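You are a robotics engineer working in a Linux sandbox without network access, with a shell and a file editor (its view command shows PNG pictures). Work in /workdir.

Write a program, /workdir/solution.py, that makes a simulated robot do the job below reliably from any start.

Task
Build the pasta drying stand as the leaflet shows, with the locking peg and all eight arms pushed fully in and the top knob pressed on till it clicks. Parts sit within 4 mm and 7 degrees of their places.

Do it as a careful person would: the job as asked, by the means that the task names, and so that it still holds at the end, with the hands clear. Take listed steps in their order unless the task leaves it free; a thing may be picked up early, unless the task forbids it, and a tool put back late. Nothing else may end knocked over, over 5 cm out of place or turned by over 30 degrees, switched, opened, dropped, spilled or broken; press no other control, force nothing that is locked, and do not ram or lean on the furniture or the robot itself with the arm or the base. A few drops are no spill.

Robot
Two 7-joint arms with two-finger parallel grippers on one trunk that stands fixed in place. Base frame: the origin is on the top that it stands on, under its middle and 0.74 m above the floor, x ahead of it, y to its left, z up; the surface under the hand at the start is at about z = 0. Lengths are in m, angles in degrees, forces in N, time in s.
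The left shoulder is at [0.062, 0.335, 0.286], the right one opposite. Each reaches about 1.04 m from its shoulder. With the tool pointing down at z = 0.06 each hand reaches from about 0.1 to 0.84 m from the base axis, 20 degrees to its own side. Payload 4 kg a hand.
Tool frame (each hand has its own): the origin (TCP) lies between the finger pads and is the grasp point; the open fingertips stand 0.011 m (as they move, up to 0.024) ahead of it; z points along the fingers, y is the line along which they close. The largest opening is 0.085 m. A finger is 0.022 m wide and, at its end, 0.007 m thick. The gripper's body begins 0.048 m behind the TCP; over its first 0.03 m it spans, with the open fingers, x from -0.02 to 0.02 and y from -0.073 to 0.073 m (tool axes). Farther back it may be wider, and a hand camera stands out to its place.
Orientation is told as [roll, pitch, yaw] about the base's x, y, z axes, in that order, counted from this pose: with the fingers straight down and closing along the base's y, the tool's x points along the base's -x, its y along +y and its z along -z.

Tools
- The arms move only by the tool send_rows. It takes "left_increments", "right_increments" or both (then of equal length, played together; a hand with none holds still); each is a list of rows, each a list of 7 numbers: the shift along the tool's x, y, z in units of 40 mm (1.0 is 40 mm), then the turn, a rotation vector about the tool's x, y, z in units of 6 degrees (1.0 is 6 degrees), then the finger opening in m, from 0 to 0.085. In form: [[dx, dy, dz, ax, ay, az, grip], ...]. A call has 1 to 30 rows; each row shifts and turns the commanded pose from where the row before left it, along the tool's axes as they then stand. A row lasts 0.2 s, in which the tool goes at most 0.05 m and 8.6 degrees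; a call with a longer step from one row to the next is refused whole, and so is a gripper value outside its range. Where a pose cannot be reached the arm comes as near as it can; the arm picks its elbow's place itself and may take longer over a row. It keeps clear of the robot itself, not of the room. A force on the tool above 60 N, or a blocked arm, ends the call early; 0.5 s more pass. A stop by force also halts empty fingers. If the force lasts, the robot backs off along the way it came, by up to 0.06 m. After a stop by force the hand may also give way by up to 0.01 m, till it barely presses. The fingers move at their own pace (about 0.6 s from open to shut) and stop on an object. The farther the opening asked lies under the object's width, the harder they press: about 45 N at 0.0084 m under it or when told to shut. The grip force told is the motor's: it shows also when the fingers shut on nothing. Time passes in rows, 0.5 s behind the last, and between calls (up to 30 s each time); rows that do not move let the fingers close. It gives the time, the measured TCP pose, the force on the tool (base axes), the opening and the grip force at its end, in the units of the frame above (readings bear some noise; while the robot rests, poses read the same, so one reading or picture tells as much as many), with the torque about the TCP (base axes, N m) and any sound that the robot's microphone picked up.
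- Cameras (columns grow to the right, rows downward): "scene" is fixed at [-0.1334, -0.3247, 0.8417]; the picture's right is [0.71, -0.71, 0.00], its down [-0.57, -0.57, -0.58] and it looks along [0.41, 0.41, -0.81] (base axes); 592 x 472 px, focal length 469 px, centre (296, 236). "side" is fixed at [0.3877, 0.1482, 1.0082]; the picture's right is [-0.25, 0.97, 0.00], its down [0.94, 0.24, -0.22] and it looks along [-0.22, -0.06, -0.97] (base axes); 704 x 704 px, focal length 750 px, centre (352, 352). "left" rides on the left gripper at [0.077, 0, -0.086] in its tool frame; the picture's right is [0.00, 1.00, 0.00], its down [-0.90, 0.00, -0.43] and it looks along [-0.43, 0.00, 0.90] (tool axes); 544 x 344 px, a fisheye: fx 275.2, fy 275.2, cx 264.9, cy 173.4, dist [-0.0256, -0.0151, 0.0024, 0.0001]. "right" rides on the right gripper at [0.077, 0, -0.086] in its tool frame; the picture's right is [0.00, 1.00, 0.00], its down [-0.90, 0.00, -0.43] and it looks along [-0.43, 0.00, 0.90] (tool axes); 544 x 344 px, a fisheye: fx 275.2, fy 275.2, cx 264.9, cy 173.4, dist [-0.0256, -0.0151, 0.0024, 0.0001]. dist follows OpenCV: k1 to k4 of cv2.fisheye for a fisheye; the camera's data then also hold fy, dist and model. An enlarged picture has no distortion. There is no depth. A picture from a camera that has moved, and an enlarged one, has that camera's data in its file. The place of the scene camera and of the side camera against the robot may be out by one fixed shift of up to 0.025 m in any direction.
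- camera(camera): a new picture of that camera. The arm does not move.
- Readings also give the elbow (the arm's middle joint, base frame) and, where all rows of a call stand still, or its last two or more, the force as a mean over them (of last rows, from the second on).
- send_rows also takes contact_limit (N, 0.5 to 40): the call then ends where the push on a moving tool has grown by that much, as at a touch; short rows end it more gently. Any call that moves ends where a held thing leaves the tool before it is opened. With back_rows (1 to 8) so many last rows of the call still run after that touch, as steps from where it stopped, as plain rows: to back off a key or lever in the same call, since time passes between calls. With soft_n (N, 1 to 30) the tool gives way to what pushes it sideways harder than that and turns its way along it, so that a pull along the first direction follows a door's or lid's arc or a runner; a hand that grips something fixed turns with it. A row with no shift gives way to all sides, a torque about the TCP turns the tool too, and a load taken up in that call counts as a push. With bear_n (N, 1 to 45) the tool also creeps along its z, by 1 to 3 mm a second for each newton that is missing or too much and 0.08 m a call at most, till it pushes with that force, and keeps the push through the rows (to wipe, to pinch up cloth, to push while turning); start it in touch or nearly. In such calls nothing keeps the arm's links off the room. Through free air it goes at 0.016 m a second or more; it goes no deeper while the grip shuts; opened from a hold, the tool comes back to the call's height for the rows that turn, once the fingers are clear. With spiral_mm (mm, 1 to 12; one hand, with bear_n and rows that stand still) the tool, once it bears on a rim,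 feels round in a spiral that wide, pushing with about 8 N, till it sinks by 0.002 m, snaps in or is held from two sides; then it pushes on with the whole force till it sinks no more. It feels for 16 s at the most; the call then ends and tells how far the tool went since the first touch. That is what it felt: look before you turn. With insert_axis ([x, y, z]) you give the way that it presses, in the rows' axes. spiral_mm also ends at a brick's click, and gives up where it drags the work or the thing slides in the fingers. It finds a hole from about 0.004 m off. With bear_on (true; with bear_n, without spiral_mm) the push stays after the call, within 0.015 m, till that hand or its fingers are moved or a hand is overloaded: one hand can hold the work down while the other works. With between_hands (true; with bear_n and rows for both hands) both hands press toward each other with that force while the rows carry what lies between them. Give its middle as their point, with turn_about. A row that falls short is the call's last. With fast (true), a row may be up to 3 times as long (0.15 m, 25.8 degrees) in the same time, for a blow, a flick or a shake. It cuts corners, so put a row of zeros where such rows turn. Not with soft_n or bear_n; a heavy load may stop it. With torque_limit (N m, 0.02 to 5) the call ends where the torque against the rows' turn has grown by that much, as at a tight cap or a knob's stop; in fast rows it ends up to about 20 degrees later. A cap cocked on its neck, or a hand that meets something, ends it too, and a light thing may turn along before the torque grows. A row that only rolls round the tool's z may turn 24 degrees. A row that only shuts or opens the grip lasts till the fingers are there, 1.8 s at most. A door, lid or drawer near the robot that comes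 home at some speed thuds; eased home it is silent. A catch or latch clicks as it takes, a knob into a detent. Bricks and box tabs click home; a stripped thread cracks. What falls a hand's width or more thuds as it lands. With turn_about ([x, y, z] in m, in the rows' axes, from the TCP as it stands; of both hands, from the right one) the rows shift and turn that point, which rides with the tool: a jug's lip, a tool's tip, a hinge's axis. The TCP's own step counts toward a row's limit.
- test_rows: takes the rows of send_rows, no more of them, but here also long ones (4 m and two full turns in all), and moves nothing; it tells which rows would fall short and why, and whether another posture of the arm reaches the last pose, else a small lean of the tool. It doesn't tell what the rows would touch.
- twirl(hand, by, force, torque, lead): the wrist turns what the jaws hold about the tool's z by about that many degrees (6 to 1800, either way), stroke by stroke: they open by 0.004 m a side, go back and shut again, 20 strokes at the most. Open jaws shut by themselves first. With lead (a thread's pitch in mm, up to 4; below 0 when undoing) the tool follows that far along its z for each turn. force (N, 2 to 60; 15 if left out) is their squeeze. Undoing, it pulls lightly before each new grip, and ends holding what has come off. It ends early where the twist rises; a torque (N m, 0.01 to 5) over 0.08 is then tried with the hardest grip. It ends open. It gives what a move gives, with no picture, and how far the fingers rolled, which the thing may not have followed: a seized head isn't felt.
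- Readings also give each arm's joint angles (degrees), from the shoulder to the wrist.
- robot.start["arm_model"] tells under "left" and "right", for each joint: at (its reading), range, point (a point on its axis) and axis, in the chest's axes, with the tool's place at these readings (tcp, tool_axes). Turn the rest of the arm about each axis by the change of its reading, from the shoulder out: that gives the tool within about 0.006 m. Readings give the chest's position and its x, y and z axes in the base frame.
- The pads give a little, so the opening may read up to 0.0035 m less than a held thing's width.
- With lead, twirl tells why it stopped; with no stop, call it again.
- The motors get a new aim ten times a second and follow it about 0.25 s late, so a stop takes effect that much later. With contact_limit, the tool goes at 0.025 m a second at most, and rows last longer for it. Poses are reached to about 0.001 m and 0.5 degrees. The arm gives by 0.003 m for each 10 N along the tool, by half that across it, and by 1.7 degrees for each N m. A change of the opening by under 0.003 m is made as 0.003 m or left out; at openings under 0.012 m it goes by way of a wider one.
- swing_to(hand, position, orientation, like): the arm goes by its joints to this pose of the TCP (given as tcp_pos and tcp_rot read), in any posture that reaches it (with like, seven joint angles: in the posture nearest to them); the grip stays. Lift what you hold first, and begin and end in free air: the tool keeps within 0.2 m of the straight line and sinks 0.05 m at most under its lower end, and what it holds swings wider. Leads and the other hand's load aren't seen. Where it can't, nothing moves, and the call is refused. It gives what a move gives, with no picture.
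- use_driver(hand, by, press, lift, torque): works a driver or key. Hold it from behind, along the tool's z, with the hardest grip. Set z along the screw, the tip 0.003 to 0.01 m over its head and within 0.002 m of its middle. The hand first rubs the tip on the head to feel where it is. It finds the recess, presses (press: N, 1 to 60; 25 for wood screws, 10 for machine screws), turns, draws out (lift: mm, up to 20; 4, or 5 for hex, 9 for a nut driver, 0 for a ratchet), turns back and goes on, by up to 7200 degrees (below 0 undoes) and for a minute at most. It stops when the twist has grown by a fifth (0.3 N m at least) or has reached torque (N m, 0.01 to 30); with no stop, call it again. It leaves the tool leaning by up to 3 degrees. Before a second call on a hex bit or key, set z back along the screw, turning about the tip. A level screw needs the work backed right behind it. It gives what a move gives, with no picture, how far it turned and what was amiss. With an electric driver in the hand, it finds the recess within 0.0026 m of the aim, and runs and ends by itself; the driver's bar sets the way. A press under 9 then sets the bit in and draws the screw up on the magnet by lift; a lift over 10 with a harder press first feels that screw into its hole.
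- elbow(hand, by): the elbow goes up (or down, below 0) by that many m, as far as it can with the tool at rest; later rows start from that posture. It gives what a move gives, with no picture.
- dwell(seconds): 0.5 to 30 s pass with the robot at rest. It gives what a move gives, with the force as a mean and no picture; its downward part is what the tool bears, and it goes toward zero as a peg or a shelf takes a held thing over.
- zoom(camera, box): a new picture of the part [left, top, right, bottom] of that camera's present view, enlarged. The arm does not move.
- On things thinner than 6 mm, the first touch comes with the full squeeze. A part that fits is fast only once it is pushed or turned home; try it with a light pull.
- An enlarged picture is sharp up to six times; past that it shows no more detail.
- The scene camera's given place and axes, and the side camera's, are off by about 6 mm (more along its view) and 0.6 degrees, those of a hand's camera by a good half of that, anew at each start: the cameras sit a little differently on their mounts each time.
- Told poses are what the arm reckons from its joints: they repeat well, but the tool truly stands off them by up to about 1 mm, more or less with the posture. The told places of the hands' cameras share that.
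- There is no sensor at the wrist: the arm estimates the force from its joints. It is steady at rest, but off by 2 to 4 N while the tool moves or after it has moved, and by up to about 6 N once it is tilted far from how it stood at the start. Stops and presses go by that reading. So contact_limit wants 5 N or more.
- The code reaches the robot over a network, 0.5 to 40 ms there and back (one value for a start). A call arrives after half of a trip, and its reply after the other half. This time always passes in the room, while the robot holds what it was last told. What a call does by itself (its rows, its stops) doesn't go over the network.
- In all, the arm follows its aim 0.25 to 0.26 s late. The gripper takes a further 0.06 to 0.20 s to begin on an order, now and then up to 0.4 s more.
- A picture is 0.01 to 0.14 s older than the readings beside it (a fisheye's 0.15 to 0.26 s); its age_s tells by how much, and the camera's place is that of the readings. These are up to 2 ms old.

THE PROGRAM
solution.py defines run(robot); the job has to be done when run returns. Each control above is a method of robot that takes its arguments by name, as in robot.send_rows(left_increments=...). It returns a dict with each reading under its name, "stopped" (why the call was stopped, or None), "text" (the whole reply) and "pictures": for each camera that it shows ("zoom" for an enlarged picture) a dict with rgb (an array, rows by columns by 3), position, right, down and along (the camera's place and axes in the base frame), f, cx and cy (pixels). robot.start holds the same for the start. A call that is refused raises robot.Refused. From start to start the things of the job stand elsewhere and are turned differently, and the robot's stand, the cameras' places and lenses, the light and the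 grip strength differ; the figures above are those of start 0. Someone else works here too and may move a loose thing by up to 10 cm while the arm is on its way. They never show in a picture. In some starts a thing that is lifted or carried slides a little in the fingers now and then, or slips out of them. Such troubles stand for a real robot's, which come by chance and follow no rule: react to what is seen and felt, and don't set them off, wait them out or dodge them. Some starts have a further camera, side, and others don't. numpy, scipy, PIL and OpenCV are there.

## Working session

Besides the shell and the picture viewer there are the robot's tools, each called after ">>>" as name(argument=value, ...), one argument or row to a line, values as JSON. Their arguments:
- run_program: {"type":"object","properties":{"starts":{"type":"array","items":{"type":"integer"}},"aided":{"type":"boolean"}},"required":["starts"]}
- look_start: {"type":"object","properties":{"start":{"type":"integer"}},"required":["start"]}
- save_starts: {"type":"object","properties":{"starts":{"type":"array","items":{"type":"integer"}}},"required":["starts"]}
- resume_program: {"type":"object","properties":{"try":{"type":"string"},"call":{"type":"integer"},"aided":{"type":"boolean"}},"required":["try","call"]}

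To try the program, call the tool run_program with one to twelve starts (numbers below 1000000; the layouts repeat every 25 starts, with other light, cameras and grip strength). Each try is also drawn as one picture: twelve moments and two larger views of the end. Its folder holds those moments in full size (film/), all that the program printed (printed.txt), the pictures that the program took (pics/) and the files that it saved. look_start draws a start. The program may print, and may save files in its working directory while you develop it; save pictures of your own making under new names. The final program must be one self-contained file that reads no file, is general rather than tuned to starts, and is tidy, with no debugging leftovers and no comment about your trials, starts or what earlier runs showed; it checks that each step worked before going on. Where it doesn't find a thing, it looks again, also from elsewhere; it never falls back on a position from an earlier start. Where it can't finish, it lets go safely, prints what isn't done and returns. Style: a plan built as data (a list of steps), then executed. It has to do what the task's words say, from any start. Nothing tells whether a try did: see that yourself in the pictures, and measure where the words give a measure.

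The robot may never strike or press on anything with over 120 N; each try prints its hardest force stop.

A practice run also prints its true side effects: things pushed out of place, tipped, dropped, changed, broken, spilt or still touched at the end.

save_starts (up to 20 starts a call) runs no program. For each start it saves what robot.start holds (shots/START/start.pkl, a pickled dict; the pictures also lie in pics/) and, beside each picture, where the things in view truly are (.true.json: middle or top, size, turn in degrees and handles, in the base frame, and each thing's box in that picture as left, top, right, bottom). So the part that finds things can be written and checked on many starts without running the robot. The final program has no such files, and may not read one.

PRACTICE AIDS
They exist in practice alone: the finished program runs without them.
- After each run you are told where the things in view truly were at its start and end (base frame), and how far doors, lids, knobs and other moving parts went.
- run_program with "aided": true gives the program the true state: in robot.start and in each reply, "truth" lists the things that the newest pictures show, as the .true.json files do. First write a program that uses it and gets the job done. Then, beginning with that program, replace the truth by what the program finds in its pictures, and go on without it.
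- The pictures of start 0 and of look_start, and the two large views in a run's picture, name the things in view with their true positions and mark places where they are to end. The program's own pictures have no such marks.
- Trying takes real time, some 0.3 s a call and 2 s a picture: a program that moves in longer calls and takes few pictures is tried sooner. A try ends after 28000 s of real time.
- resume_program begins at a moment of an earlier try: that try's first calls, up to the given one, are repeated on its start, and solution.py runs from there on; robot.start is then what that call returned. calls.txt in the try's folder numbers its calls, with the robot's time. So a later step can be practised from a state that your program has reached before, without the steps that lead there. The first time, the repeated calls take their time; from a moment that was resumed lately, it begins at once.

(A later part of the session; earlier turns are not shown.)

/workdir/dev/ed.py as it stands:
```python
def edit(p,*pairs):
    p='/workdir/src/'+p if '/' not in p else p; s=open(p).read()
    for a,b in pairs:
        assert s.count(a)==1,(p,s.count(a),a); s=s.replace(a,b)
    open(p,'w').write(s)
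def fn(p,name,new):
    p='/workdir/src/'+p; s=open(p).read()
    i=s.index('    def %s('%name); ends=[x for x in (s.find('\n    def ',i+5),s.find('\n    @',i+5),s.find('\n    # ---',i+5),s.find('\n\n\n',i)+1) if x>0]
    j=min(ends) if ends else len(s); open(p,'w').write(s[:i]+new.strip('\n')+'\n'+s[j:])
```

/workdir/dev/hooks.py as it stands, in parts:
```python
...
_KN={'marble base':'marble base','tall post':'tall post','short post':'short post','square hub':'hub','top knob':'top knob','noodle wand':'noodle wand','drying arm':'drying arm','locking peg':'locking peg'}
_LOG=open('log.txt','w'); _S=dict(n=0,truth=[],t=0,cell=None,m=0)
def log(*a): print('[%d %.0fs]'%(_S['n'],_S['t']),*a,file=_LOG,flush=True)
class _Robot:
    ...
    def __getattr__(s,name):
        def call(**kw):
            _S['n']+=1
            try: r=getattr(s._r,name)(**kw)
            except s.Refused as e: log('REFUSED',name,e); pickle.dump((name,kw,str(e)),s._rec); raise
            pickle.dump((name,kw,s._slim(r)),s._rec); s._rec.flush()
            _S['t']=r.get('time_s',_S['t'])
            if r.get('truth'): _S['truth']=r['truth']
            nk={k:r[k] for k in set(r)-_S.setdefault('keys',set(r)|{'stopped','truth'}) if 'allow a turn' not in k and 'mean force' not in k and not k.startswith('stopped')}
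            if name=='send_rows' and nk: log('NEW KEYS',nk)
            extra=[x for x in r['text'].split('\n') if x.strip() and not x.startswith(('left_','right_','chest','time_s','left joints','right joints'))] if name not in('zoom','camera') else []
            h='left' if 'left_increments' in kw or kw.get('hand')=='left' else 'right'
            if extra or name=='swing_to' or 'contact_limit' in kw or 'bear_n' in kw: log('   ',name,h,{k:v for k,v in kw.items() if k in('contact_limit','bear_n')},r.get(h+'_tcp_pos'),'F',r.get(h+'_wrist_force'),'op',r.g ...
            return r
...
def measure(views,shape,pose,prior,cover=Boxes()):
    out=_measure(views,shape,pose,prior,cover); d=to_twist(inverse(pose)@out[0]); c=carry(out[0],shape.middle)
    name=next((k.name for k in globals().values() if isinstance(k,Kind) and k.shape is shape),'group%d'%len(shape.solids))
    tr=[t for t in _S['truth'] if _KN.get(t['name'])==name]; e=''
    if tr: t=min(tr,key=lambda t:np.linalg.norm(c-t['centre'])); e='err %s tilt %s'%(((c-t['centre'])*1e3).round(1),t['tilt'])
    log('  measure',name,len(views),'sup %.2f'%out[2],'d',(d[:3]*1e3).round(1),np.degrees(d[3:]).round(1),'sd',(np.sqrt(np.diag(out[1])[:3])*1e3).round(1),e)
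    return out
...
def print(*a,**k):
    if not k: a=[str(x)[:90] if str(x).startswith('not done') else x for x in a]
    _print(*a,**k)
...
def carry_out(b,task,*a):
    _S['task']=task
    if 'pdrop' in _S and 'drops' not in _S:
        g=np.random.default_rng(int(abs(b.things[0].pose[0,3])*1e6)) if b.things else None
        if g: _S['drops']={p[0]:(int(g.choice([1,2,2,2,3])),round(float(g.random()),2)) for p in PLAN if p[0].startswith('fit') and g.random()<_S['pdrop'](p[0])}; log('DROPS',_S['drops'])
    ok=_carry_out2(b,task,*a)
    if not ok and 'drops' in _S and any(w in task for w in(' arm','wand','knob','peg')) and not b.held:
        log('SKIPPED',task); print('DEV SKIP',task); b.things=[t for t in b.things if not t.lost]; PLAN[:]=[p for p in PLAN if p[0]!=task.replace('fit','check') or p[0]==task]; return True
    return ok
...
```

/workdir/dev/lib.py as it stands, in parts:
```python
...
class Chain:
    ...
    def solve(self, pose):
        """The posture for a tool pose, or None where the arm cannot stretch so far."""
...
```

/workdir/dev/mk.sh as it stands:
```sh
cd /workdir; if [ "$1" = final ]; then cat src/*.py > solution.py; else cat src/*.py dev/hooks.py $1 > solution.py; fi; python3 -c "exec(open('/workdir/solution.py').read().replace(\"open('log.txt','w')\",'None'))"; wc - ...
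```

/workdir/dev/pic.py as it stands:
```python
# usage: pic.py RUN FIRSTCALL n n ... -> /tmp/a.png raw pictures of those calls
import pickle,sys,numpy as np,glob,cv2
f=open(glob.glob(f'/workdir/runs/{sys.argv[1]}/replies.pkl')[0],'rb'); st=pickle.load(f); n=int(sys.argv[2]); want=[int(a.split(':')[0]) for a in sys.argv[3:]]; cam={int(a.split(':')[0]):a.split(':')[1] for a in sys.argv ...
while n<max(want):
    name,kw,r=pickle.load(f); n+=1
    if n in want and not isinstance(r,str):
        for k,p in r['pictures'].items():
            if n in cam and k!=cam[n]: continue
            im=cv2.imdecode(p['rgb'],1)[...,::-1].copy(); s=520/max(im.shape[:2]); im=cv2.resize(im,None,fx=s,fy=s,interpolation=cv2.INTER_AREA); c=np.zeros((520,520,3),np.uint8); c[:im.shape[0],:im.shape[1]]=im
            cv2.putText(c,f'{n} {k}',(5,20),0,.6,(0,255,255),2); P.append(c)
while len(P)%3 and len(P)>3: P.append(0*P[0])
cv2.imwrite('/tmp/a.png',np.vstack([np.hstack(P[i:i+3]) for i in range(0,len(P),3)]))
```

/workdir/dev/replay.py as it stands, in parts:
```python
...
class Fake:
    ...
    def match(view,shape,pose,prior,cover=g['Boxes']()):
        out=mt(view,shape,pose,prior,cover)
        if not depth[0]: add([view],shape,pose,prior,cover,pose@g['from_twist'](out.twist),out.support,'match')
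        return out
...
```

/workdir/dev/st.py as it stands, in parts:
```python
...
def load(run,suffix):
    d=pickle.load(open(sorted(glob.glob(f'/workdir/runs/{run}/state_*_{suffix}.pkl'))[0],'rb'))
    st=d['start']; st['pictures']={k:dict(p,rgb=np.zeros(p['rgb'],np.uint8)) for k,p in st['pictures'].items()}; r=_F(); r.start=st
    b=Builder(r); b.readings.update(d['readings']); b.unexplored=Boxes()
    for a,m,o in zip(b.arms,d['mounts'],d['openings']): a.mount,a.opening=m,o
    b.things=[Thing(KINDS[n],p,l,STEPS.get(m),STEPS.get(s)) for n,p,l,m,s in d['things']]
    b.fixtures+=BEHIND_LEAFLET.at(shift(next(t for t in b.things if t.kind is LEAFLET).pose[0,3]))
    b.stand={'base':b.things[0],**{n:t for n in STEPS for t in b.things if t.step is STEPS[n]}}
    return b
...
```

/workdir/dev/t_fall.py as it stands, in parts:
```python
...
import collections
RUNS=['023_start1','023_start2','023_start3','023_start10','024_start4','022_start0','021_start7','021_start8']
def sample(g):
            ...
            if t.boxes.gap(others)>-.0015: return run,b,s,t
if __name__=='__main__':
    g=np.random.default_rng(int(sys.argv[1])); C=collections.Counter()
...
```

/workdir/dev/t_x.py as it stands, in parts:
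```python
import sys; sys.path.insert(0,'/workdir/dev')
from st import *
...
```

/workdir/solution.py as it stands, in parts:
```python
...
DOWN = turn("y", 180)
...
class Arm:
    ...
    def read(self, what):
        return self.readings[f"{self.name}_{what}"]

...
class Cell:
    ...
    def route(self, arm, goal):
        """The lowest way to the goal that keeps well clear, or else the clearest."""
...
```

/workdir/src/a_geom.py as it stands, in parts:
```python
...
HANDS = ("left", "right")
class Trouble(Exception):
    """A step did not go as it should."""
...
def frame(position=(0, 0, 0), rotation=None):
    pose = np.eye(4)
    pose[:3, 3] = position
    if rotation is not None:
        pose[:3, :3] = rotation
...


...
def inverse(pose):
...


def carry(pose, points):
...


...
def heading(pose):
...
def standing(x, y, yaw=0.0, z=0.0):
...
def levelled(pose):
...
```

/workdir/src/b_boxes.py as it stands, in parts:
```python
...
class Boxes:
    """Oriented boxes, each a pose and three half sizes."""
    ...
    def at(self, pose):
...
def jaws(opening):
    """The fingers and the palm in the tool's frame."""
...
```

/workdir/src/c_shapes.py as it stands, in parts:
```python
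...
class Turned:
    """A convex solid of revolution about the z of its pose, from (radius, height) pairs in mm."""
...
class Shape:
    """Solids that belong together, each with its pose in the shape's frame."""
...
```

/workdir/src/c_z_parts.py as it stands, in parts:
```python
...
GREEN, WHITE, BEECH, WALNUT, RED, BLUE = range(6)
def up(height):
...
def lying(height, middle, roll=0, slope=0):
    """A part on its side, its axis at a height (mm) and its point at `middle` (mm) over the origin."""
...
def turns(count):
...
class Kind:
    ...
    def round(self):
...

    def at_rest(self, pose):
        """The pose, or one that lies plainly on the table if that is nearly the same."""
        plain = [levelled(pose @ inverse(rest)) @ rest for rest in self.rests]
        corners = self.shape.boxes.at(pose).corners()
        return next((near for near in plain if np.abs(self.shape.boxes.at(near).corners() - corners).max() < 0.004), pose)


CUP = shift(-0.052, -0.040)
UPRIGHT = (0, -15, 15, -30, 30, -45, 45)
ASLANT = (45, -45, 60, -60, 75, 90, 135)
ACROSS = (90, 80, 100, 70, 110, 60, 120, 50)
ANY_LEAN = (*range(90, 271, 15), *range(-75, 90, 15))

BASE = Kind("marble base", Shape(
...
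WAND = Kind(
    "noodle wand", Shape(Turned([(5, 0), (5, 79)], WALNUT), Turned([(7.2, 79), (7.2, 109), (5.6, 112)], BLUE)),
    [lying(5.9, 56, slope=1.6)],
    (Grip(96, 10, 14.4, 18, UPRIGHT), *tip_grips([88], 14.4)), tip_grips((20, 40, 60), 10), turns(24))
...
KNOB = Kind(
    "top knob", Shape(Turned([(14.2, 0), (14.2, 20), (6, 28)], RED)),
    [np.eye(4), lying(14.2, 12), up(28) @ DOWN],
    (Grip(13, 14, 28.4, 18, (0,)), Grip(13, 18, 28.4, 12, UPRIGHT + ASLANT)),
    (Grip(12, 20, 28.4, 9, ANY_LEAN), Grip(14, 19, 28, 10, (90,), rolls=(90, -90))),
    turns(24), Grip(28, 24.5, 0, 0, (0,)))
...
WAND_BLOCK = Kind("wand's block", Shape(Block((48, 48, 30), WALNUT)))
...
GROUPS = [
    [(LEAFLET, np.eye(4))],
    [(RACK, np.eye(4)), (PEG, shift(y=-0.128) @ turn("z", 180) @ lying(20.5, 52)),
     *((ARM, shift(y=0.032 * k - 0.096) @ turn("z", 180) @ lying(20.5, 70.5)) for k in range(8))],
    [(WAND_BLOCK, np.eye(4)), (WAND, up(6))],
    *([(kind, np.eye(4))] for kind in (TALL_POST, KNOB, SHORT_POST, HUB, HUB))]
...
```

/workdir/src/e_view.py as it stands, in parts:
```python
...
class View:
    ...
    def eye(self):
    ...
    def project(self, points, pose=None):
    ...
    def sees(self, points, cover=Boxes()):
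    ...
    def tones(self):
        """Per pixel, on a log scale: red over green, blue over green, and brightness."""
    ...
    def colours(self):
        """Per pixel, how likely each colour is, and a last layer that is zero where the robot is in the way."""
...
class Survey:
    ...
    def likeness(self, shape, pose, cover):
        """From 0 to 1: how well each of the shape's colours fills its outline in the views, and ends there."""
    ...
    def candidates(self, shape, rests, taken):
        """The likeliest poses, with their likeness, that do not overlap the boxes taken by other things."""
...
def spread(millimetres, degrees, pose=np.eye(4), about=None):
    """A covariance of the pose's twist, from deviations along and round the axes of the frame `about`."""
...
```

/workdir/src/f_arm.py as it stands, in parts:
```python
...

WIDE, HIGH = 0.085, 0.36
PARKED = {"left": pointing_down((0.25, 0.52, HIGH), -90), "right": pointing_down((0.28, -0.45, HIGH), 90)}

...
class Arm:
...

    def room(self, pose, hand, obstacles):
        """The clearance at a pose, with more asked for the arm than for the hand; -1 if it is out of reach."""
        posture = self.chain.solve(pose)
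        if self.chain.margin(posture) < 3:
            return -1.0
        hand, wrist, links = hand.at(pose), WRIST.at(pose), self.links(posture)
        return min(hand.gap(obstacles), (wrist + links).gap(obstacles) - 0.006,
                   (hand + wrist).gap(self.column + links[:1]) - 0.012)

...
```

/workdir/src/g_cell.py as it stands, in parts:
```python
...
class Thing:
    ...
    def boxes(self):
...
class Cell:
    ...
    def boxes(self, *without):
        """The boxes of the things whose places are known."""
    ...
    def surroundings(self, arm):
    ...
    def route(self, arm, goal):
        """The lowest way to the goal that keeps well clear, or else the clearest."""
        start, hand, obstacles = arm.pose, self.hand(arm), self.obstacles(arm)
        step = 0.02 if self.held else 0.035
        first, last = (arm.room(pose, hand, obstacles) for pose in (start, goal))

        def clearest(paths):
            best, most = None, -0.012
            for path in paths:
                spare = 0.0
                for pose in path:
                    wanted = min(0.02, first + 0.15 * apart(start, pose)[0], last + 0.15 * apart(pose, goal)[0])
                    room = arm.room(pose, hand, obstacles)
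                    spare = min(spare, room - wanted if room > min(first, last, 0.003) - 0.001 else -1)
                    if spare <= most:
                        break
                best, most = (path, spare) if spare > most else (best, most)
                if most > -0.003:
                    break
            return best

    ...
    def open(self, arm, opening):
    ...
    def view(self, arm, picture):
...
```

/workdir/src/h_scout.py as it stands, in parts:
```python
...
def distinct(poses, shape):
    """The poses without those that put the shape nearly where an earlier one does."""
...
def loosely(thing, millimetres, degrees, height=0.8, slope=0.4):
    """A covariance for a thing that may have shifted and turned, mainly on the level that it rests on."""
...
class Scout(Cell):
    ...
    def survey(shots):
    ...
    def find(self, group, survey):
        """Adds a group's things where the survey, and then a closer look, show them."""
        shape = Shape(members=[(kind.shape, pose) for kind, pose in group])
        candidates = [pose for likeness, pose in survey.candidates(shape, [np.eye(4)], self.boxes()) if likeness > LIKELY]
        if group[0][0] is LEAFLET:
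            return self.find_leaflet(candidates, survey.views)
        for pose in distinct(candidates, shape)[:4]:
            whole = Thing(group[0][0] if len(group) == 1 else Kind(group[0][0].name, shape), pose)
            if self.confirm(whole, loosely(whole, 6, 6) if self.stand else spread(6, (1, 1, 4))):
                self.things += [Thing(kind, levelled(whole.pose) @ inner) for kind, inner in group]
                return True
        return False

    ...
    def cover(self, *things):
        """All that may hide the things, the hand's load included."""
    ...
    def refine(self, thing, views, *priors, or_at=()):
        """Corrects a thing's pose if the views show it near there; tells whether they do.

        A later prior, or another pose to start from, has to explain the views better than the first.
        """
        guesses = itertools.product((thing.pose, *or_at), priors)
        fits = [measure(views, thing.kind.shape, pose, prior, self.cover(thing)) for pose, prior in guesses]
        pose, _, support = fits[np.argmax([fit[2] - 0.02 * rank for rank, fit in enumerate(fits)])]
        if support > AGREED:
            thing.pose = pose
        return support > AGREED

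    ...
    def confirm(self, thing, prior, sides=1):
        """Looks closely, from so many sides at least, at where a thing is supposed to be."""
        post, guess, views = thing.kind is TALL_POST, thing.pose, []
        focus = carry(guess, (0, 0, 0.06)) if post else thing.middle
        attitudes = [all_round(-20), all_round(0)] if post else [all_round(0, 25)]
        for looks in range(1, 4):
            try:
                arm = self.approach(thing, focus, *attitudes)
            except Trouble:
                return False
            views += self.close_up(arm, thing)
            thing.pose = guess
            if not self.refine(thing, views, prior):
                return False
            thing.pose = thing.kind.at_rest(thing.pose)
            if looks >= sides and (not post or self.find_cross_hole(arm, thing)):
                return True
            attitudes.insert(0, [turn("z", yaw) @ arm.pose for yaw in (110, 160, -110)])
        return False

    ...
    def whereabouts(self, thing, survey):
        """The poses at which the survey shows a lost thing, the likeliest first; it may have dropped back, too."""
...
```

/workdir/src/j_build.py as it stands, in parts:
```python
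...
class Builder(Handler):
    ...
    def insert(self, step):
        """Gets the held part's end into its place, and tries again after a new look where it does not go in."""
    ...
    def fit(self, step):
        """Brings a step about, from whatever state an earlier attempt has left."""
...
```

```bash
cd /workdir && grep -E "^\[(8[7-9]|9[0-9]|1[0-5][0-9]) " runs/031_start12/log.txt | grep -v swing | cut -c1-200 | head -24; echo;  grep -E "^\[(9[4-9]|1[0-5][0-9]) " runs/031_start11/log.txt | grep -v swing | cut -c1-200 | head -24; python3 dev/pic.py 031_start11 0 862 866 868; cp /tmp/a.png /tmp/b.png; sed -n 20,60p dev/base.py
```

```text
[87 260s] DROP wand tilt 37 [ 0.29 -0.06  0.  ] TRUTH [([0.318, -0.106, 0.007], -156.0, 88)]
[87 260s] TROUBLE the left arm has no clear way
[95 287s] whereabouts [[290.0, -125.0, 6.0], [308.0, -150.0, 6.0], [312.0, -160.0, 6.0], [315.0, -180.0, 6.0], [302.0, -163.0, 28.0]] cpu 7.0
[97 300s]   measure noodle wand 1 sup 0.09 d [-0.8 -4.8  9. ] [-0.4 -2.8  0. ] sd [0.9 0.6 0.4] err [-20.6 -25.6   2.7] tilt 88
[99 303s]   measure noodle wand 1 sup 0.10 d [0.7 0.4 8.5] [-3.5 -1.2  0.1] sd [0.9 0.5 0.4] err [ -1.9 -40.5  -0.3] tilt 88
[101 307s]   measure noodle wand 1 sup 0.11 d [-9.2 18.8  3.7] [14.4  5.5 -0.2] sd [1.1 0.5 0.4] err [ -8.4 -49.8   2.8] tilt 88
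[103 310s]   measure noodle wand 1 sup 0.11 d [ 0.4 -6.2  9.6] [-4.4 -1.7  0.1] sd [0.9 0.4 0.4] err [  2.8 -66.4   0.4] tilt 88
[118 341s] whereabouts [[312.0, -160.0, 6.0], [290.0, -125.0, 6.0], [308.0, -150.0, 6.0], [317.0, -183.0, 14.0], [304.0, -174.0, 21.0]] cpu 12.9
[121 367s]   measure noodle wand 1 sup 0.22 d [ 5.  12.5  6.8] [ 8.3 -5.   1.3] sd [2.6 0.6 0.4] err [-11.9 -61.2  12.2] tilt 88
[123 374s]   measure noodle wand 1 sup 0.07 d [ 0.9  0.6 -0.6] [ 5.8 -1.2  0.4] sd [0.9 0.6 0.4] err [-32.7 -36.5   6.7] tilt 88
[125 382s]   measure noodle wand 1 sup 0.15 d [-4.9  0.7 -4. ] [-1.1  6.6 -0.2] sd [2.  0.4 1.2] err [-11.3 -52.5  13.5] tilt 88
[128 394s]   measure noodle wand 1 sup 0.24 d [-9.5 -2.8  2. ] [-1.5  4.4  0. ] sd [1.1 0.7 1.2] err [ 81.6 387.6  56.8] tilt 88
[145 432s] whereabouts [[312.0, -160.0, 6.0], [290.0, -125.0, 6.0], [304.0, -174.0, 21.0], [286.0, -137.0, 13.0], [292.0, -147.0, 28.0]] cpu 20.7
[147 459s]   measure noodle wand 1 sup 0.21 d [-2.5 -6.   2.4] [-4.9 -1.2 -1.1] sd [2.1 0.4 0.7] err [-22.1 -40.9  23.6] tilt 88
[149 462s]   measure noodle wand 1 sup 0.17 d [-12.2  -3.6   2.7] [-0.8 10.3 -0.2] sd [1.7 0.4 1. ] err [-25.7 -29.4  22.3] tilt 88
[152 473s]   measure noodle wand 1 sup 0.16 d [-2.  -0.5 -0. ] [-1.4  4.5 -0.3] sd [2.1 0.4 0.8] err [-17.7 -55.   18.8] tilt 88
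[154 476s]   measure noodle wand 1 sup 0.14 d [-1.7 -1.2 -1.6] [-1.5  2.3 -0.3] sd [1.9 0.4 1.4] err [ -7.8 -75.8  21.1] tilt 88
[154 476s] TROUBLE the noodle wand cannot be found

[94 266s] DROP wand tilt 53 [ 0.14 -0.1   0.  ] TRUTH [([0.192, -0.081, 0.007], 101.0, 88)]
[103 294s] whereabouts [[495.0, 268.0, 62.0]] cpu 7.4
[107 322s]   measure noodle wand 1 sup 0.07 d [-0.4  4.2  0.8] [ 5.1 -5.2 -0. ] sd [1.7 1.6 2.8] err [305.3 353.9  55.3] tilt 88
[124 361s] whereabouts [[495.0, 268.0, 62.0]] cpu 14.1
[140 412s] whereabouts [[495.0, 268.0, 62.0]] cpu 20.3
[140 412s] TROUBLE the noodle wand cannot be found
[147 448s] whereabouts [[495.0, 268.0, 62.0], [192.0, -82.0, 6.0]] cpu 6.7
[150 466s]   measure noodle wand 1 sup 0.03 d [-2.5 -2.8  1. ] [ 1.7 -0.8 -0. ] sd [1.3 2.1 2.9] err [301.1 353.9  56. ] tilt 88
[153 478s]   measure noodle wand 1 sup 0.80 d [ 1.7  2.9 -1.5] [ 2.4 -3.8 -0. ] sd [0.5 0.4 0.4] err [-1.4 -1.4  0.9] tilt 88
[155 484s]   measure noodle wand 2 sup 0.56 d [ 1.5  2.5 -1. ] [ 2.2 -3.5 -0. ] sd [0.4 0.3 0.3] err [-0.8 -1.4  0.8] tilt 88
[155 484s] relocate ('', '') cpu 9.9
[155 484s] plan ('wand', array([191., -82.,   8.]), ('right', 'grip', 1, 'tilt 40', 'cost 3.1'), None) cpu 2.0
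[158 492s]   measure noodle wand 1 sup 0.65 d [-0.2 -0.2  6.5] [-1.1  0.6  0.1] sd [0.4 0.4 0.9] err [5.3 1.1 0.9] tilt 88
    for sh,p in items:
        pts=carry(p,sh.edges(carry(inverse(p),v.eye))[0]); pts=pts[~v.cover.crossed(pts,v.eye).any(0)]
        for u in v.project(pts):
            if np.abs(u).max()<2000: cv2.circle(im,tuple(((u*scale-.5)*16).astype(int).tolist()),14,col,-1,cv2.LINE_AA,4)
    return im
from replay import record
KINDS={k.name:k for k in list(globals().values()) if isinstance(k,Kind)}
def thaw(r):
    vs=[View(dict(rgb=v['rgb'],f=v['f'][0],fy=v['f'][1],cx=v['c'][0],cy=v['c'][1],dist=v['fish'],model='fisheye' if v['fish'] is not None else None),v['pose'],Boxes(*v['cover'])) for v in r['views']]
    sh=KINDS[r['members'][0][0]].shape if len(r['members'])==1 and np.allclose(r['members'][0][1],np.eye(4)) else Shape(members=[(KINDS[n].shape,p) for n,p in r['members']])
    return vs,sh,Boxes(*r['cover'])
def picture(r,k=0,size=None):
    vs,sh,cov=thaw(r); v=vs[k]; im=np.ascontiguousarray(v.rgb[:,:,::-1])
    for p,col in((r['pose'],(255,0,255)),(r['out'],(255,255,0))):
        pts=carry(p,sh.edges(carry(inverse(p),v.eye))[0]); pts=pts[v.sees(pts,cov)]
        for u in v.project(pts): cv2.circle(im,tuple(((u-.5)*16).astype(int).tolist()),20 if col[1] else 12,col,-1,cv2.LINE_AA,4)
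    cv2.putText(im,'%d %s %.2f'%(r['n'],r['members'][-1][0],r['sup']),(4,16),0,.55,(0,255,255),1); return im
```

View /tmp/b.png

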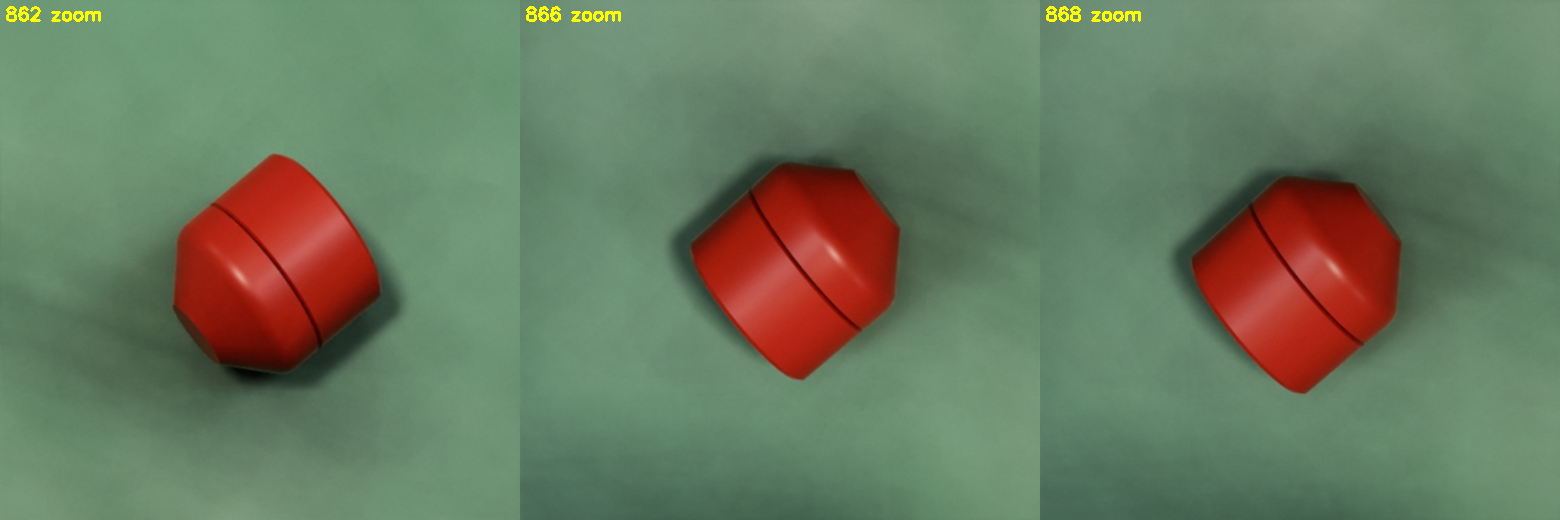

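```bash
cd /workdir/dev && cat > t_w.py <<'E'
# views of a run: wide pictures between two calls, with the mounts of a checkpoint
import sys; sys.path.insert(0,'/workdir/dev')
from st import *
def shots(run,state,a,b_):
    b=load(run,state); f=open(f'/workdir/runs/{run}/replies.pkl','rb'); pickle.load(f); n=0; out=[]
    while n<b_:
        name,kw,r=pickle.load(f); n+=1
        if isinstance(r,str): continue
        b.readings.update({k:v for k,v in r.items() if k!='pictures'})
        if n>=a and name in('camera','zoom'):
            arm=b.arms[HANDS.index(kw['camera'])]; p=dict(r['pictures'][kw['camera'] if name=='camera' else 'zoom']); p['rgb']=cv2.imdecode(p['rgb'],1)
            v=b.view(arm,p); v.n=n; v.kind=name
            if name=='camera': v.cover+=jaws(.085).at(arm.pose)
            out.append((v,arm,arm.pose))
    return b,out
if __name__=='__main__':
  ims=[]
  for run,a,z,x,y,yaw in(('031_start11',95,140,.192,-.081,101),('031_start12',88,154,.318,-.106,-156),('026_start9',93,156,.056,.015,-176)):
    b,S=shots(run,'fit_wand',a,z); S=[s for s in S if s[0].kind=='camera']; t=[t for t in b.things if t.kind is WAND][0]; others=b.boxes(t)
    sv=b.survey(S[:4]); P=max((standing(x,y,yaw+d)@WAND.rests[0] for d in range(0,360,90)),key=lambda p:b.survey(S).likeness(WAND.shape,p,others))
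    print(run,'likeness',[round(b.survey(S[:k]).likeness(WAND.shape,P,others),2) for k in(4,10,16)],heading(P@inverse(WAND.rests[0])))
    for v,_,_ in S[:10]:
        pts=carry(P,[(0,0,z) for z in(.02,.04,.06,.088,.1)])
        if v.sees(pts,others).all():
            c,r=v.project(pts).astype(int).T; print('  ',v.n,'shaft',v.tones[r[:3],c[:3]].mean(0),v.colours[r[:3],c[:3],:6].mean(0),'head',v.tones[r[3:],c[3:]].mean(0),v.colours[r[3:],c[3:],:6].mean(0))
            m=v.project(carry(P,(0,0,.056))).astype(int); im=cv2.copyMakeBorder(v.rgb[...,::-1],60,60,60,60,0)[m[1]:m[1]+120,m[0]:m[0]+120]; ims.append(cv2.resize(im,(300,300),interpolation=cv2.INTER_CUBIC))
  ims=ims[:15]; ims+=[ims[0]*0]*(-len(ims)%5); cv2.imwrite('/tmp/a.png',np.vstack([np.hstack(ims[i:i+5]) for i in range(0,len(ims),5)]))
E
python3 t_w.py
```

```text
031_start11 likeness [np.float64(0.1), np.float64(0.09), np.float64(0.09)] 11.000000000000016
   98 shaft [ 0.15 -0.38  5.24] [0.   0.02 0.96 0.02 0.   0.  ] head [-0.46  0.31  4.83] [0. 0. 0. 0. 0. 1.]
   100 shaft [ 0.14 -0.35  5.24] [0.   0.04 0.93 0.02 0.   0.  ] head [-0.46  0.34  4.84] [0. 0. 0. 0. 0. 1.]
   103 shaft [ 0.14 -0.36  5.17] [0.   0.04 0.94 0.02 0.   0.  ] head [-0.47  0.35  4.62] [0. 0. 0. 0. 0. 1.]
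   112 shaft [ 0.17 -0.42  4.92] [0.   0.04 0.89 0.08 0.   0.  ] head [-0.48  0.21  4.24] [0. 0. 0. 0. 0. 1.]
   114 shaft [ 0.15 -0.39  5.18] [0.   0.02 0.95 0.02 0.   0.  ] head [-0.49  0.24  4.48] [0. 0. 0. 0. 0. 1.]
   116 shaft [ 0.18 -0.39  5.12] [0.   0.01 0.95 0.04 0.   0.  ] head [-0.46  0.4   4.66] [0. 0. 0. 0. 0. 1.]
   120 shaft [-0.   -0.34  4.92] [0. 0. 0. 0. 0. 0.] head [-0.46  0.31  4.83] [0. 0. 0. 0. 0. 0.]
   122 shaft [ 0.   -0.34  5.03] [0.22 0.48 0.28 0.02 0.   0.  ] head [-0.43  0.31  4.97] [0. 0. 0. 0. 0. 1.]
   126 shaft [ 0.07 -0.32  5.19] [0.03 0.28 0.66 0.02 0.   0.  ] head [-0.38  0.3   5.14] [0. 0. 0. 0. 0. 1.]
031_start12 likeness [np.float64(0.14), np.float64(0.15), np.float64(0.15)] -66.0
   90 shaft [ 0.18 -0.32  5.27] [0.   0.03 0.93 0.04 0.   0.  ] head [-0.34  0.3   5.04] [0. 0. 0. 0. 0. 1.]
   92 shaft [ 0.17 -0.32  5.26] [0.   0.03 0.93 0.04 0.   0.  ] head [-0.42  0.36  4.82] [0. 0. 0. 0. 0. 1.]
   95 shaft [ 0.16 -0.32  5.23] [0.   0.04 0.93 0.03 0.   0.  ] head [-0.43  0.34  4.85] [0. 0. 0. 0. 0. 1.]
   106 shaft [ 0.15 -0.32  5.22] [0.   0.04 0.92 0.03 0.   0.  ] head [-0.41  0.34  4.82] [0. 0. 0. 0. 0. 1.]
   108 shaft [ 0.16 -0.34  5.3 ] [0.   0.03 0.94 0.03 0.   0.  ] head [-0.35  0.28  5.06] [0. 0. 0. 0. 0. 1.]
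   110 shaft [ 0.24 -0.38  5.05] [0.   0.01 0.81 0.18 0.   0.  ] head [-0.39  0.33  4.96] [0. 0. 0. 0. 0. 1.]
   114 shaft [ 0.06 -0.33  5.02] [0. 0. 0. 0. 0. 0.] head [-0.25  0.16  4.87] [0. 0. 0. 0. 0. 0.]
   116 shaft [ 0.13 -0.34  4.97] [0.   0.15 0.78 0.07 0.   0.  ] head [-0.38  0.32  4.76] [0. 0. 0. 0. 0. 1.]
   131 shaft [ 0.14 -0.3   5.29] [0.   0.07 0.9  0.03 0.   0.  ] head [-0.33  0.32  4.87] [0. 0. 0. 0. 0. 1.]
026_start9 likeness [np.float64(0.24), np.float64(0.19), np.float64(0.18)] -86.0
   98 shaft [ 0.24 -0.41  5.09] [0.   0.01 0.91 0.08 0.   0.  ] head [-0.3   0.13  4.34] [0. 0. 0. 0. 0. 1.]
   101 shaft [ 0.21 -0.38  5.23] [0.   0.02 0.9  0.07 0.   0.  ] head [-0.29  0.23  4.63] [0. 0. 0. 0. 0. 1.]
   103 shaft [ 0.23 -0.4   5.18] [0.   0.01 0.91 0.07 0.   0.  ] head [-0.35  0.22  4.31] [0. 0. 0. 0. 0. 1.]
   123 shaft [ 0.16 -0.38  5.01] [0.   0.01 0.28 0.04 0.   0.  ] head [-0.42  0.12  4.11] [0. 0. 0. 0. 0. 1.]
   130 shaft [ 0.23 -0.39  5.12] [0.   0.01 0.9  0.09 0.   0.  ] head [-0.35  0.21  4.25] [0. 0. 0. 0. 0. 1.]
```

View /tmp/a.png

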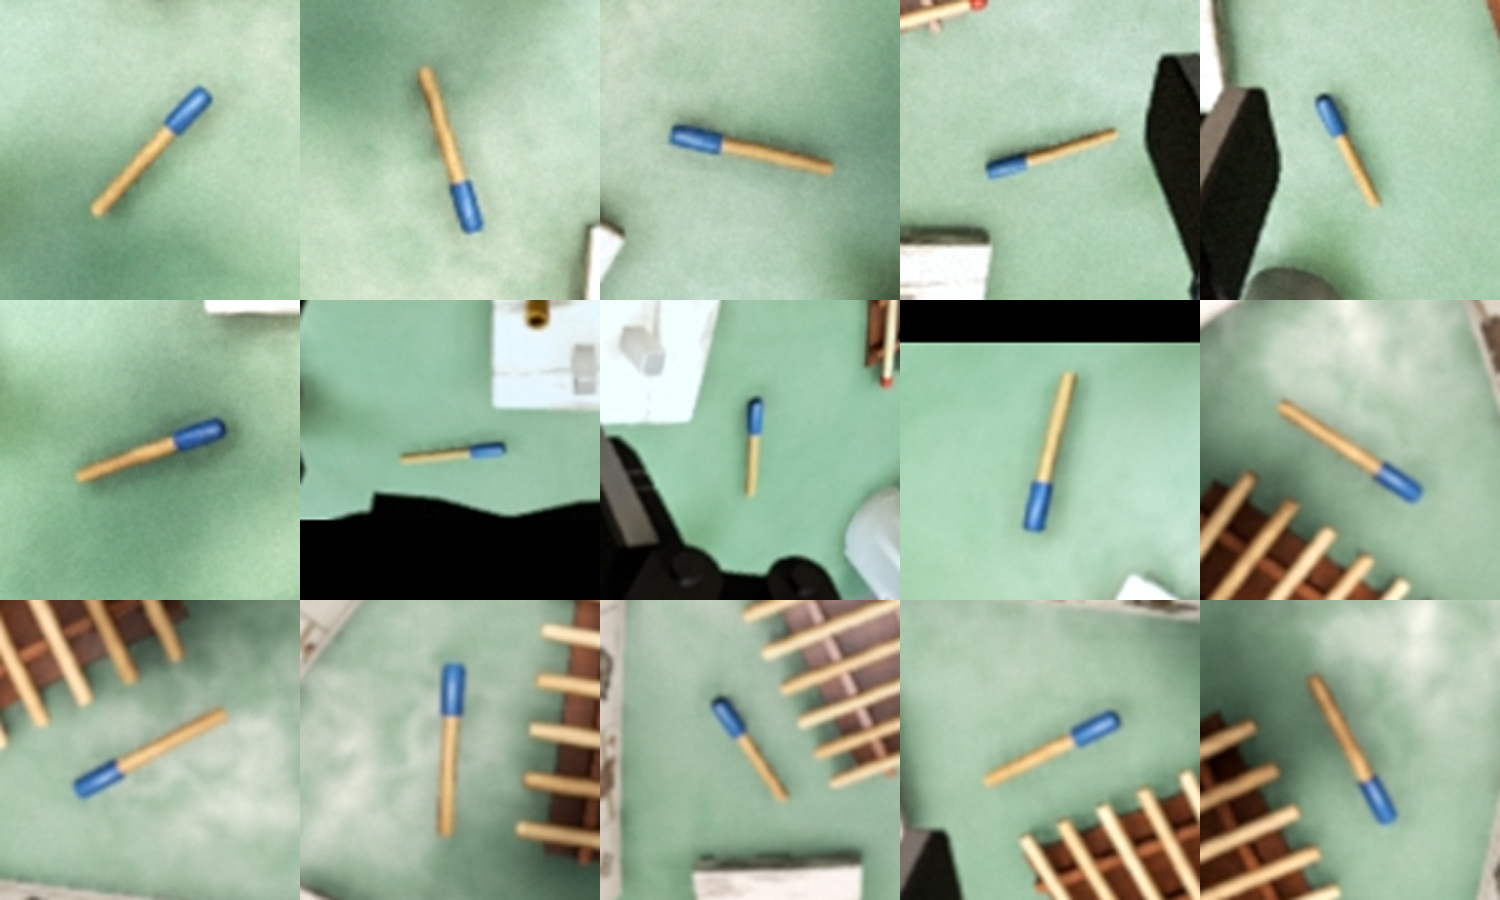

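```bash
cd /workdir/dev && cat > /tmp/e.py <<'E'
from ed import *
edit('c_z_parts.py',('Turned([(5, 0), (5, 79)], WALNUT)','Turned([(5, 0), (5, 79)], BEECH)'),
('''    def at_rest(self, pose):
        """The pose, or one that lies plainly on the table if that is nearly the same."""
        plain = [levelled(pose @ inverse(rest)) @ rest for rest in self.rests]
        corners = self.shape.boxes.at(pose).corners()
        return next((near for near in plain if np.abs(self.shape.boxes.at(near).corners() - corners).max() < 0.004), pose)
''','''    def at_rest(self, pose):
        """The pose, or one that lies plainly on the table if that is nearly the same."""
        plain = [levelled(pose @ inverse(rest)) @ rest for rest in self.rests]
        boxes, corners = self.shape.boxes, self.shape.boxes.at(pose).corners()
        return next((near for near in plain if np.abs(boxes.at(near).corners() - corners).max() < 0.004), pose)

    def look_alikes(self, pose):
        """The poses that cannot be told from this one from afar, where the part is as small and plump as a ball."""
        poses = [turned @ rest for rest in self.rests for turned in turns(1 if abs(rest[2, 2]) > 0.5 else 18)]
        middle = self.shape.middle
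        poses = [frame(carry(pose, middle) - carry(other, middle)) @ other for other in poses]
        return poses if self.shape.radius < 0.03 else []
'''))
edit('h_scout.py',
('''        guesses = itertools.product((thing.pose, *or_at), priors)
        fits = [measure(views, thing.kind.shape, pose, prior, self.cover(thing)) for pose, prior in guesses]
        pose, _, support = fits[np.argmax([fit[2] - 0.02 * rank for rank, fit in enumerate(fits)])]
''','''        guesses = itertools.product((thing.pose, *or_at), priors)
        fits = [measure(views, thing.kind.shape, pose, prior, self.cover(thing)) for pose, prior in guesses]
        pose, _, support = fits[np.argmax([fit[2] - 0.02 * min(rank, 2) for rank, fit in enumerate(fits)])]
'''),
('''            if not self.refine(thing, views, prior):
                return False
''','''            if not self.refine(thing, views, prior, or_at=thing.kind.look_alikes(guess)):
                return False
'''))
edit('f_arm.py',
('''    def room(self, pose, hand, obstacles):
        """The clearance at a pose, with more asked for the arm than for the hand; -1 if it is out of reach."""
        posture = self.chain.solve(pose)
        if self.chain.margin(posture) < 3:
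            return -1.0
''','''    def room(self, pose, hand, obstacles, margin=3):
        """The clearance at a pose, with more asked for the arm than for the hand."""
        posture = self.chain.solve(pose)
        if self.chain.margin(posture) < margin:
            return OUT_OF_REACH
'''),
('WIDE, HIGH = 0.085, 0.36\n','WIDE, HIGH, OUT_OF_REACH = 0.085, 0.36, -1.0\n'))
edit('g_cell.py',
('''        """The lowest way to the goal that keeps well clear, or else the clearest."""
        start, hand, obstacles = arm.pose, self.hand(arm), self.obstacles(arm)
        step = 0.02 if self.held else 0.035
        first, last = (arm.room(pose, hand, obstacles) for pose in (start, goal))
''','''        """The lowest way to the goal that keeps well clear, or else the clearest."""
        start, hand, step = arm.pose, self.hand(arm), 0.02 if self.held else 0.035
        margin = np.clip(arm.chain.margin(arm.chain.solve(start)) - 1, -5, 2)
        outside = arm.room(start, hand, self.unexplored, margin) > 0
        obstacles = self.obstacles(arm) if outside else self.surroundings(arm) + self.boxes()
        first, last = (arm.room(pose, hand, obstacles, margin) for pose in (start, goal))
        if first == OUT_OF_REACH or last < -0.003:
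            raise Trouble(f"the {arm.name} arm cannot go there")
'''),
('room = arm.room(pose, hand, obstacles)\n','room = arm.room(pose, hand, obstacles, margin)\n'))
edit('/workdir/dev/hooks.py',
('''            _S['n']+=1
''','''            _S['n']+=1
            if _time.time()-_T0>_S.get('limit',3000): log('TIME LIMIT'); print('DEV TIME LIMIT'); raise SystemExit
'''),
("_LOG=open('log.txt','w');","_T0=_time.time(); _LOG=open('log.txt','w');"),
("if not ok and 'drops' in _S and any(","if not ok and task.startswith('fit') and 'drops' in _S and any("))
E
PYTHONPATH=. python3 /tmp/e.py; cat > t_x.py <<'E'
import sys; sys.path.insert(0,'/workdir/dev')
from t_w import *
for run in ('022_start0','023_start1','023_start2','023_start3','024_start4','024_start5','027_start6','021_start7','021_start8','027_start9','023_start10','027_start11','027_start12'):
    try: b,S=shots(run,'keep_top_knob_within_reach',1,26)
    except Exception as e:
        try: b,S=shots(run,'fit_wand',1,26)
        except Exception as e: print(run,repr(e)); continue
    S=[s for s in S if s[0].kind=='camera'][:6]; sv=b.survey(S); blk=[t for t in b.things if t.kind is WAND_BLOCK][0]; w=[t for t in b.things if t.kind is WAND][0]
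    sh=Shape(members=[(k.shape,p) for k,p in GROUPS[2]]); taken=sum((t.boxes for t in b.things[:b.things.index(blk)]),Boxes())
    c=sv.candidates(sh,[np.eye(4)],taken); L=[(round(float(l),2),int(np.linalg.norm(p[:2,3]-blk.pose[:2,3])*1e3)) for l,p in c[:4]]
    print(run,L,'wand alone %.2f'%sv.likeness(WAND.shape,w.pose,b.boxes(w)),flush=True)
for run,a,z in(('031_start11',95,104),('031_start12',88,96)):
    b,S=shots(run,'fit_wand',a,z); S=[s for s in S if s[0].kind=='camera']; t=[t for t in b.things if t.kind is WAND][0]; t.lost=True; t.rested=t.pose
    print([(carry(p,WAND.shape.middle)*1e3).round().tolist() for p in distinct(b.whereabouts(t,b.survey(S)),WAND.shape)[:4]])
b,S=shots('031_start11','fit_top_knob',852,869); t=[t for t in b.things if t.kind is KNOB][0]; t.lost=True; t.rested=t.pose
C=distinct(b.whereabouts(t,b.survey([s for s in S if s[0].kind=='camera'])),KNOB.shape); Z=[s[0] for s in S if s[0].kind=='zoom']
for g in C[:3]:
  for views in (Z[:1],Z[1:2],Z[:2]):
    t.pose=g; t0=time.time(); ok=b.refine(t,views,loosely(t,6,8,4,5),or_at=KNOB.look_alikes(g)); print(ok,(t.middle*1e3).round(1),t.pose[:3,2],'sup %.2f'%measure(views,KNOB.shape,t.pose,spread(1,1),b.cover(t))[2],'%.1fs'%(time.time()-t0))
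E
python3 t_x.py
```

```text
022_start0 [(0.5, 0), (0.13, 22), (0.04, 664), (0.04, 531)] wand alone 0.49
023_start1 [(0.51, 0), (0.07, 540), (0.06, 631), (0.05, 489)] wand alone 0.60
023_start2 [(0.44, 0), (0.19, 19), (0.16, 394), (0.05, 636)] wand alone 0.47
023_start3 [(0.39, 1), (0.05, 537), (0.04, 597), (0.04, 675)] wand alone 0.46
024_start4 [(0.54, 0), (0.19, 744), (0.16, 21), (0.13, 25)] wand alone 0.60
024_start5 [(0.58, 0), (0.2, 20), (0.08, 630), (0.07, 638)] wand alone 0.57
027_start6 [(0.38, 4), (0.17, 20), (0.05, 405), (0.05, 436)] wand alone 0.43
021_start7 [(0.37, 2), (0.22, 23), (0.05, 563), (0.04, 501)] wand alone 0.40
021_start8 [(0.5, 2), (0.2, 23), (0.08, 25), (0.05, 678)] wand alone 0.43
027_start9 [(0.45, 1), (0.16, 23), (0.07, 638), (0.07, 662)] wand alone 0.49
023_start10 [(0.4, 1), (0.11, 23), (0.07, 588), (0.07, 580)] wand alone 0.54
027_start11 [(0.35, 2), (0.11, 316), (0.09, 594), (0.09, 548)] wand alone 0.56
027_start12 [(0.4, 0), (0.12, 599), (0.11, 483), (0.1, 633)] wand alone 0.40
[[190.0, -82.0, 6.0], [495.0, 268.0, 62.0]]
[[318.0, -105.0, 6.0], [311.0, -162.0, 21.0], [293.0, -170.0, 30.0], [309.0, -136.0, 21.0]]
True [162.6 197.2  14.4] [0.98 0.18 0.03] sup 0.68 0.4s
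True [162.8 197.9  15.3] [0.98 0.17 0.02] sup 0.67 0.4s
True [162.7 197.6  14.8] [0.98 0.18 0.03] sup 0.71 0.6s
True [162.5 196.5  12.9] [0.98 0.19 0.04] sup 0.68 0.4s
True [162.8 197.9  15. ] [0.98 0.18 0.03] sup 0.69 0.4s
True [162.7 197.6  14.8] [0.98 0.18 0.03] sup 0.71 0.7s
True [162.6 197.1  14.4] [0.98 0.18 0.03] sup 0.68 0.4s
True [162.8 197.9  15.3] [0.98 0.17 0.02] sup 0.67 0.4s
True [162.7 197.6  14.8] [0.98 0.18 0.03] sup 0.71 0.6s
```

```bash
cd /workdir/dev; cat replay.py | head -50; cat > t_x.py <<'E'
import sys; sys.path.insert(0,'/workdir/dev')
from t_w import *
import re
for run in ('022_start0','023_start1','023_start2','023_start3','024_start4','024_start5','027_start6','027_start9','023_start10','027_start11','027_start12'):
    ns=[int(m[1]) for l in open(f'/workdir/runs/{run}/log.txt') if (m:=re.match(r'\[(\d+).*measure top knob 1 ',l))][:1]
    b,S=shots(run,'keep_top_knob_within_reach',ns[0],ns[0]); t=[t for t in b.things if t.kind is KNOB][0]; V=[S[0][0]]
    pr=loosely(t,6,8,4,5); s=[measure(V,KNOB.shape,p,pr,b.cover(t))[2] for p in KNOB.look_alikes(t.pose)]
    print(run,'upright %.2f lying %.2f upside-down %.2f'%(s[0],max(s[1:-1]),s[-1]),flush=True)
E
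python3 t_x.py
```

```text
import sys,pickle,glob,os,time,types; sys.path.insert(0,'/workdir/dev')
import numpy as np,cv2
from m import sheet
np.set_printoptions(precision=2,suppress=True,linewidth=190)
class End(BaseException): pass
def _fat(d):
    d=dict(d); d['pictures']={k:dict(p,rgb=cv2.imdecode(p['rgb'],1)) for k,p in d['pictures'].items()}; return d
class Fake:
    class Refused(Exception): pass
    def __init__(s,run): s.f=open(run+'/replies.pkl','rb'); s.start=_fat(pickle.load(s.f))
    def __getattr__(s,name):
        def call(**kw):
            try: n,k,r=pickle.load(s.f)
            except EOFError: raise SystemExit
            if n!=name: print('DIVERGED',n,name); raise SystemExit
            if isinstance(r,str): raise s.Refused(r)
            return _fat(r)
        return call
def record(tag):
    """re-runs a run's own program on its replies; caches the plain data of every measure/match call"""
    run=glob.glob(f'/workdir/runs/{tag}')[0]; cache='/tmp/rec_%s.pkl'%os.path.basename(run)
    if os.path.exists(cache): return pickle.load(open(cache,'rb'))
    os.makedirs('/tmp/rp',exist_ok=True); os.chdir('/tmp/rp')
    m=types.ModuleType('sol'); sys.modules['sol']=m; g=m.__dict__; exec(compile(open(run+'/solution.py').read(),'sol','exec'),g)
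    rec=[]; inner=g['measure']; mt=g['match']; depth=[0]
    kinds=g['_KINDS']
    def members(shape):
        for k in kinds:
            if k.shape is shape: return [(k.name,np.eye(4))]
        return [(k.name,p@np.linalg.inv(s.pose)) for s,p in shape.solids for k in kinds if k.shape.solids[0][0] is s]
    def vw(v): return dict(rgb=v.rgb,pose=v.pose,cover=(v.cover.poses,v.cover.halves),f=v.focal,c=v.centre,fish=v.fisheye)
    def add(views,shape,pose,prior,cover,out,sup,kind):
        c=g['_S']['cell']
        rec.append(dict(n=g['_S']['n'],kind=kind,views=[vw(v) for v in views],members=members(shape),pose=pose,prior=prior,cover=(cover.poses,cover.halves),out=out,sup=sup,truth=g['_S']['truth'],
          tools=c and [a.pose for a in c.arms],mounts=c and [a.mount for a in c.arms],lens=c and [a.lens.pose for a in c.arms],held=bool(c and c.held),stand=c and {n:(t.kind.name,t.pose) for n,t in c.stand.items()}))
    def measure(views,shape,pose,prior,cover=g['Boxes']()):
        depth[0]=1; out=inner(views,shape,pose,prior,cover); depth[0]=0; add(views,shape,pose,prior,cover,out[0],out[2],'measure'); return out
    def match(view,shape,pose,prior,cover=g['Boxes']()):
        out=mt(view,shape,pose,prior,cover)
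        if not depth[0]: add([view],shape,pose,prior,cover,pose@g['from_twist'](out.twist),out.support,'match')
        return out
    g['measure'],g['match']=measure,match
    g['run'](Fake(run)); pickle.dump(rec,open(cache,'wb')); return rec
022_start0 upright 0.87 lying 0.37 upside-down 0.84
023_start1 upright 0.83 lying 0.39 upside-down 0.84
023_start2 upright 0.84 lying 0.38 upside-down 0.79
023_start3 upright 0.85 lying 0.40 upside-down 0.82
024_start4 upright 0.86 lying 0.38 upside-down 0.83
024_start5 upright 0.85 lying 0.38 upside-down 0.82
027_start6 upright 0.82 lying 0.39 upside-down 0.79
027_start9 upright 0.86 lying 0.35 upside-down 0.82
023_start10 upright 0.85 lying 0.40 upside-down 0.84
027_start11 upright 0.87 lying 0.36 upside-down 0.82
027_start12 upright 0.84 lying 0.42 upside-down 0.79
```

```bash
cd /workdir/dev && cat > /tmp/e.py <<'E'
from ed import *
edit('c_z_parts.py',('[np.eye(4), lying(14.2, 12), up(28) @ DOWN]','[np.eye(4), lying(14.2, 12)]'))
E
PYTHONPATH=. python3 /tmp/e.py; cd ..; sh dev/mk.sh; cat > dev/again.py <<'E'
# runs the present solution.py (dev build) on the recorded replies of a run; prints route margins
import sys; sys.path.insert(0,'/workdir/dev')
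from replay import *
run='/workdir/runs/'+sys.argv[1]; d='/tmp/rp_'+sys.argv[1]; os.makedirs(d,exist_ok=True); os.chdir(d)
m=types.ModuleType('sol'); sys.modules['sol']=m; g=m.__dict__; exec(compile(open('/workdir/solution.py').read(),'sol','exec'),g)
R=[]; route=g['Cell'].route
def r(s,arm,goal):
    h,o=s.hand(arm),s.surroundings(arm)+s.boxes(); p=route(s,arm,goal)
    R.append((g['_S']['n'],*(round(arm.room(x,h,o,-5)*1e3,1) for x in(arm.pose,goal)),round(min(arm.room(x,h,o,-5) for x in p+[goal])*1e3,1),round(arm.chain.margin(arm.chain.solve(arm.pose))))); return p
g['Cell'].route=r
g['run'](Fake(run)); R=np.array(R)
for k,n in((1,'first'),(2,'last'),(3,'path'),(4,'margin')): print(n,R[np.argsort(R[:,k])[:5]][:,[0,k]].tolist())
E
for r in 6 12; do (python3 dev/again.py 027_start$r > /tmp/ag$r.txt 2>&1 &) ; done; sleep 150; tail -n 12 /tmp/ag6.txt /tmp/ag12.txt
```

```text
2100 solution.py
==> /tmp/ag6.txt <==
fit the upper hub: the hub is not where it was
the stand is built
calls 588 real 97 cpu 97
first [[511.0, 5.6], [105.0, 10.7], [176.0, 11.5], [298.0, 11.6], [326.0, 12.4]]
last [[456.0, 1.4], [292.0, 5.1], [264.0, 6.7], [320.0, 7.9], [274.0, 9.7]]
path [[456.0, 1.4], [292.0, 5.1], [264.0, 6.7], [320.0, 7.9], [274.0, 9.7]]
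margin [[55.0, 6.0], [36.0, 9.0], [371.0, 10.0], [348.0, 12.0], [352.0, 12.0]]

==> /tmp/ag12.txt <==
the stand is built
calls 544 real 82 cpu 81
first [[469.0, 9.5], [330.0, 9.8], [84.0, 11.2], [524.0, 15.1], [158.0, 17.0]]
last [[193.0, 14.0], [277.0, 14.0], [249.0, 14.0], [221.0, 14.0], [140.0, 14.0]]
path [[469.0, 13.8], [193.0, 14.0], [249.0, 14.0], [277.0, 14.0], [140.0, 14.0]]
margin [[41.0, 4.0], [75.0, 6.0], [78.0, 8.0], [136.0, 10.0], [59.0, 14.0]]
```

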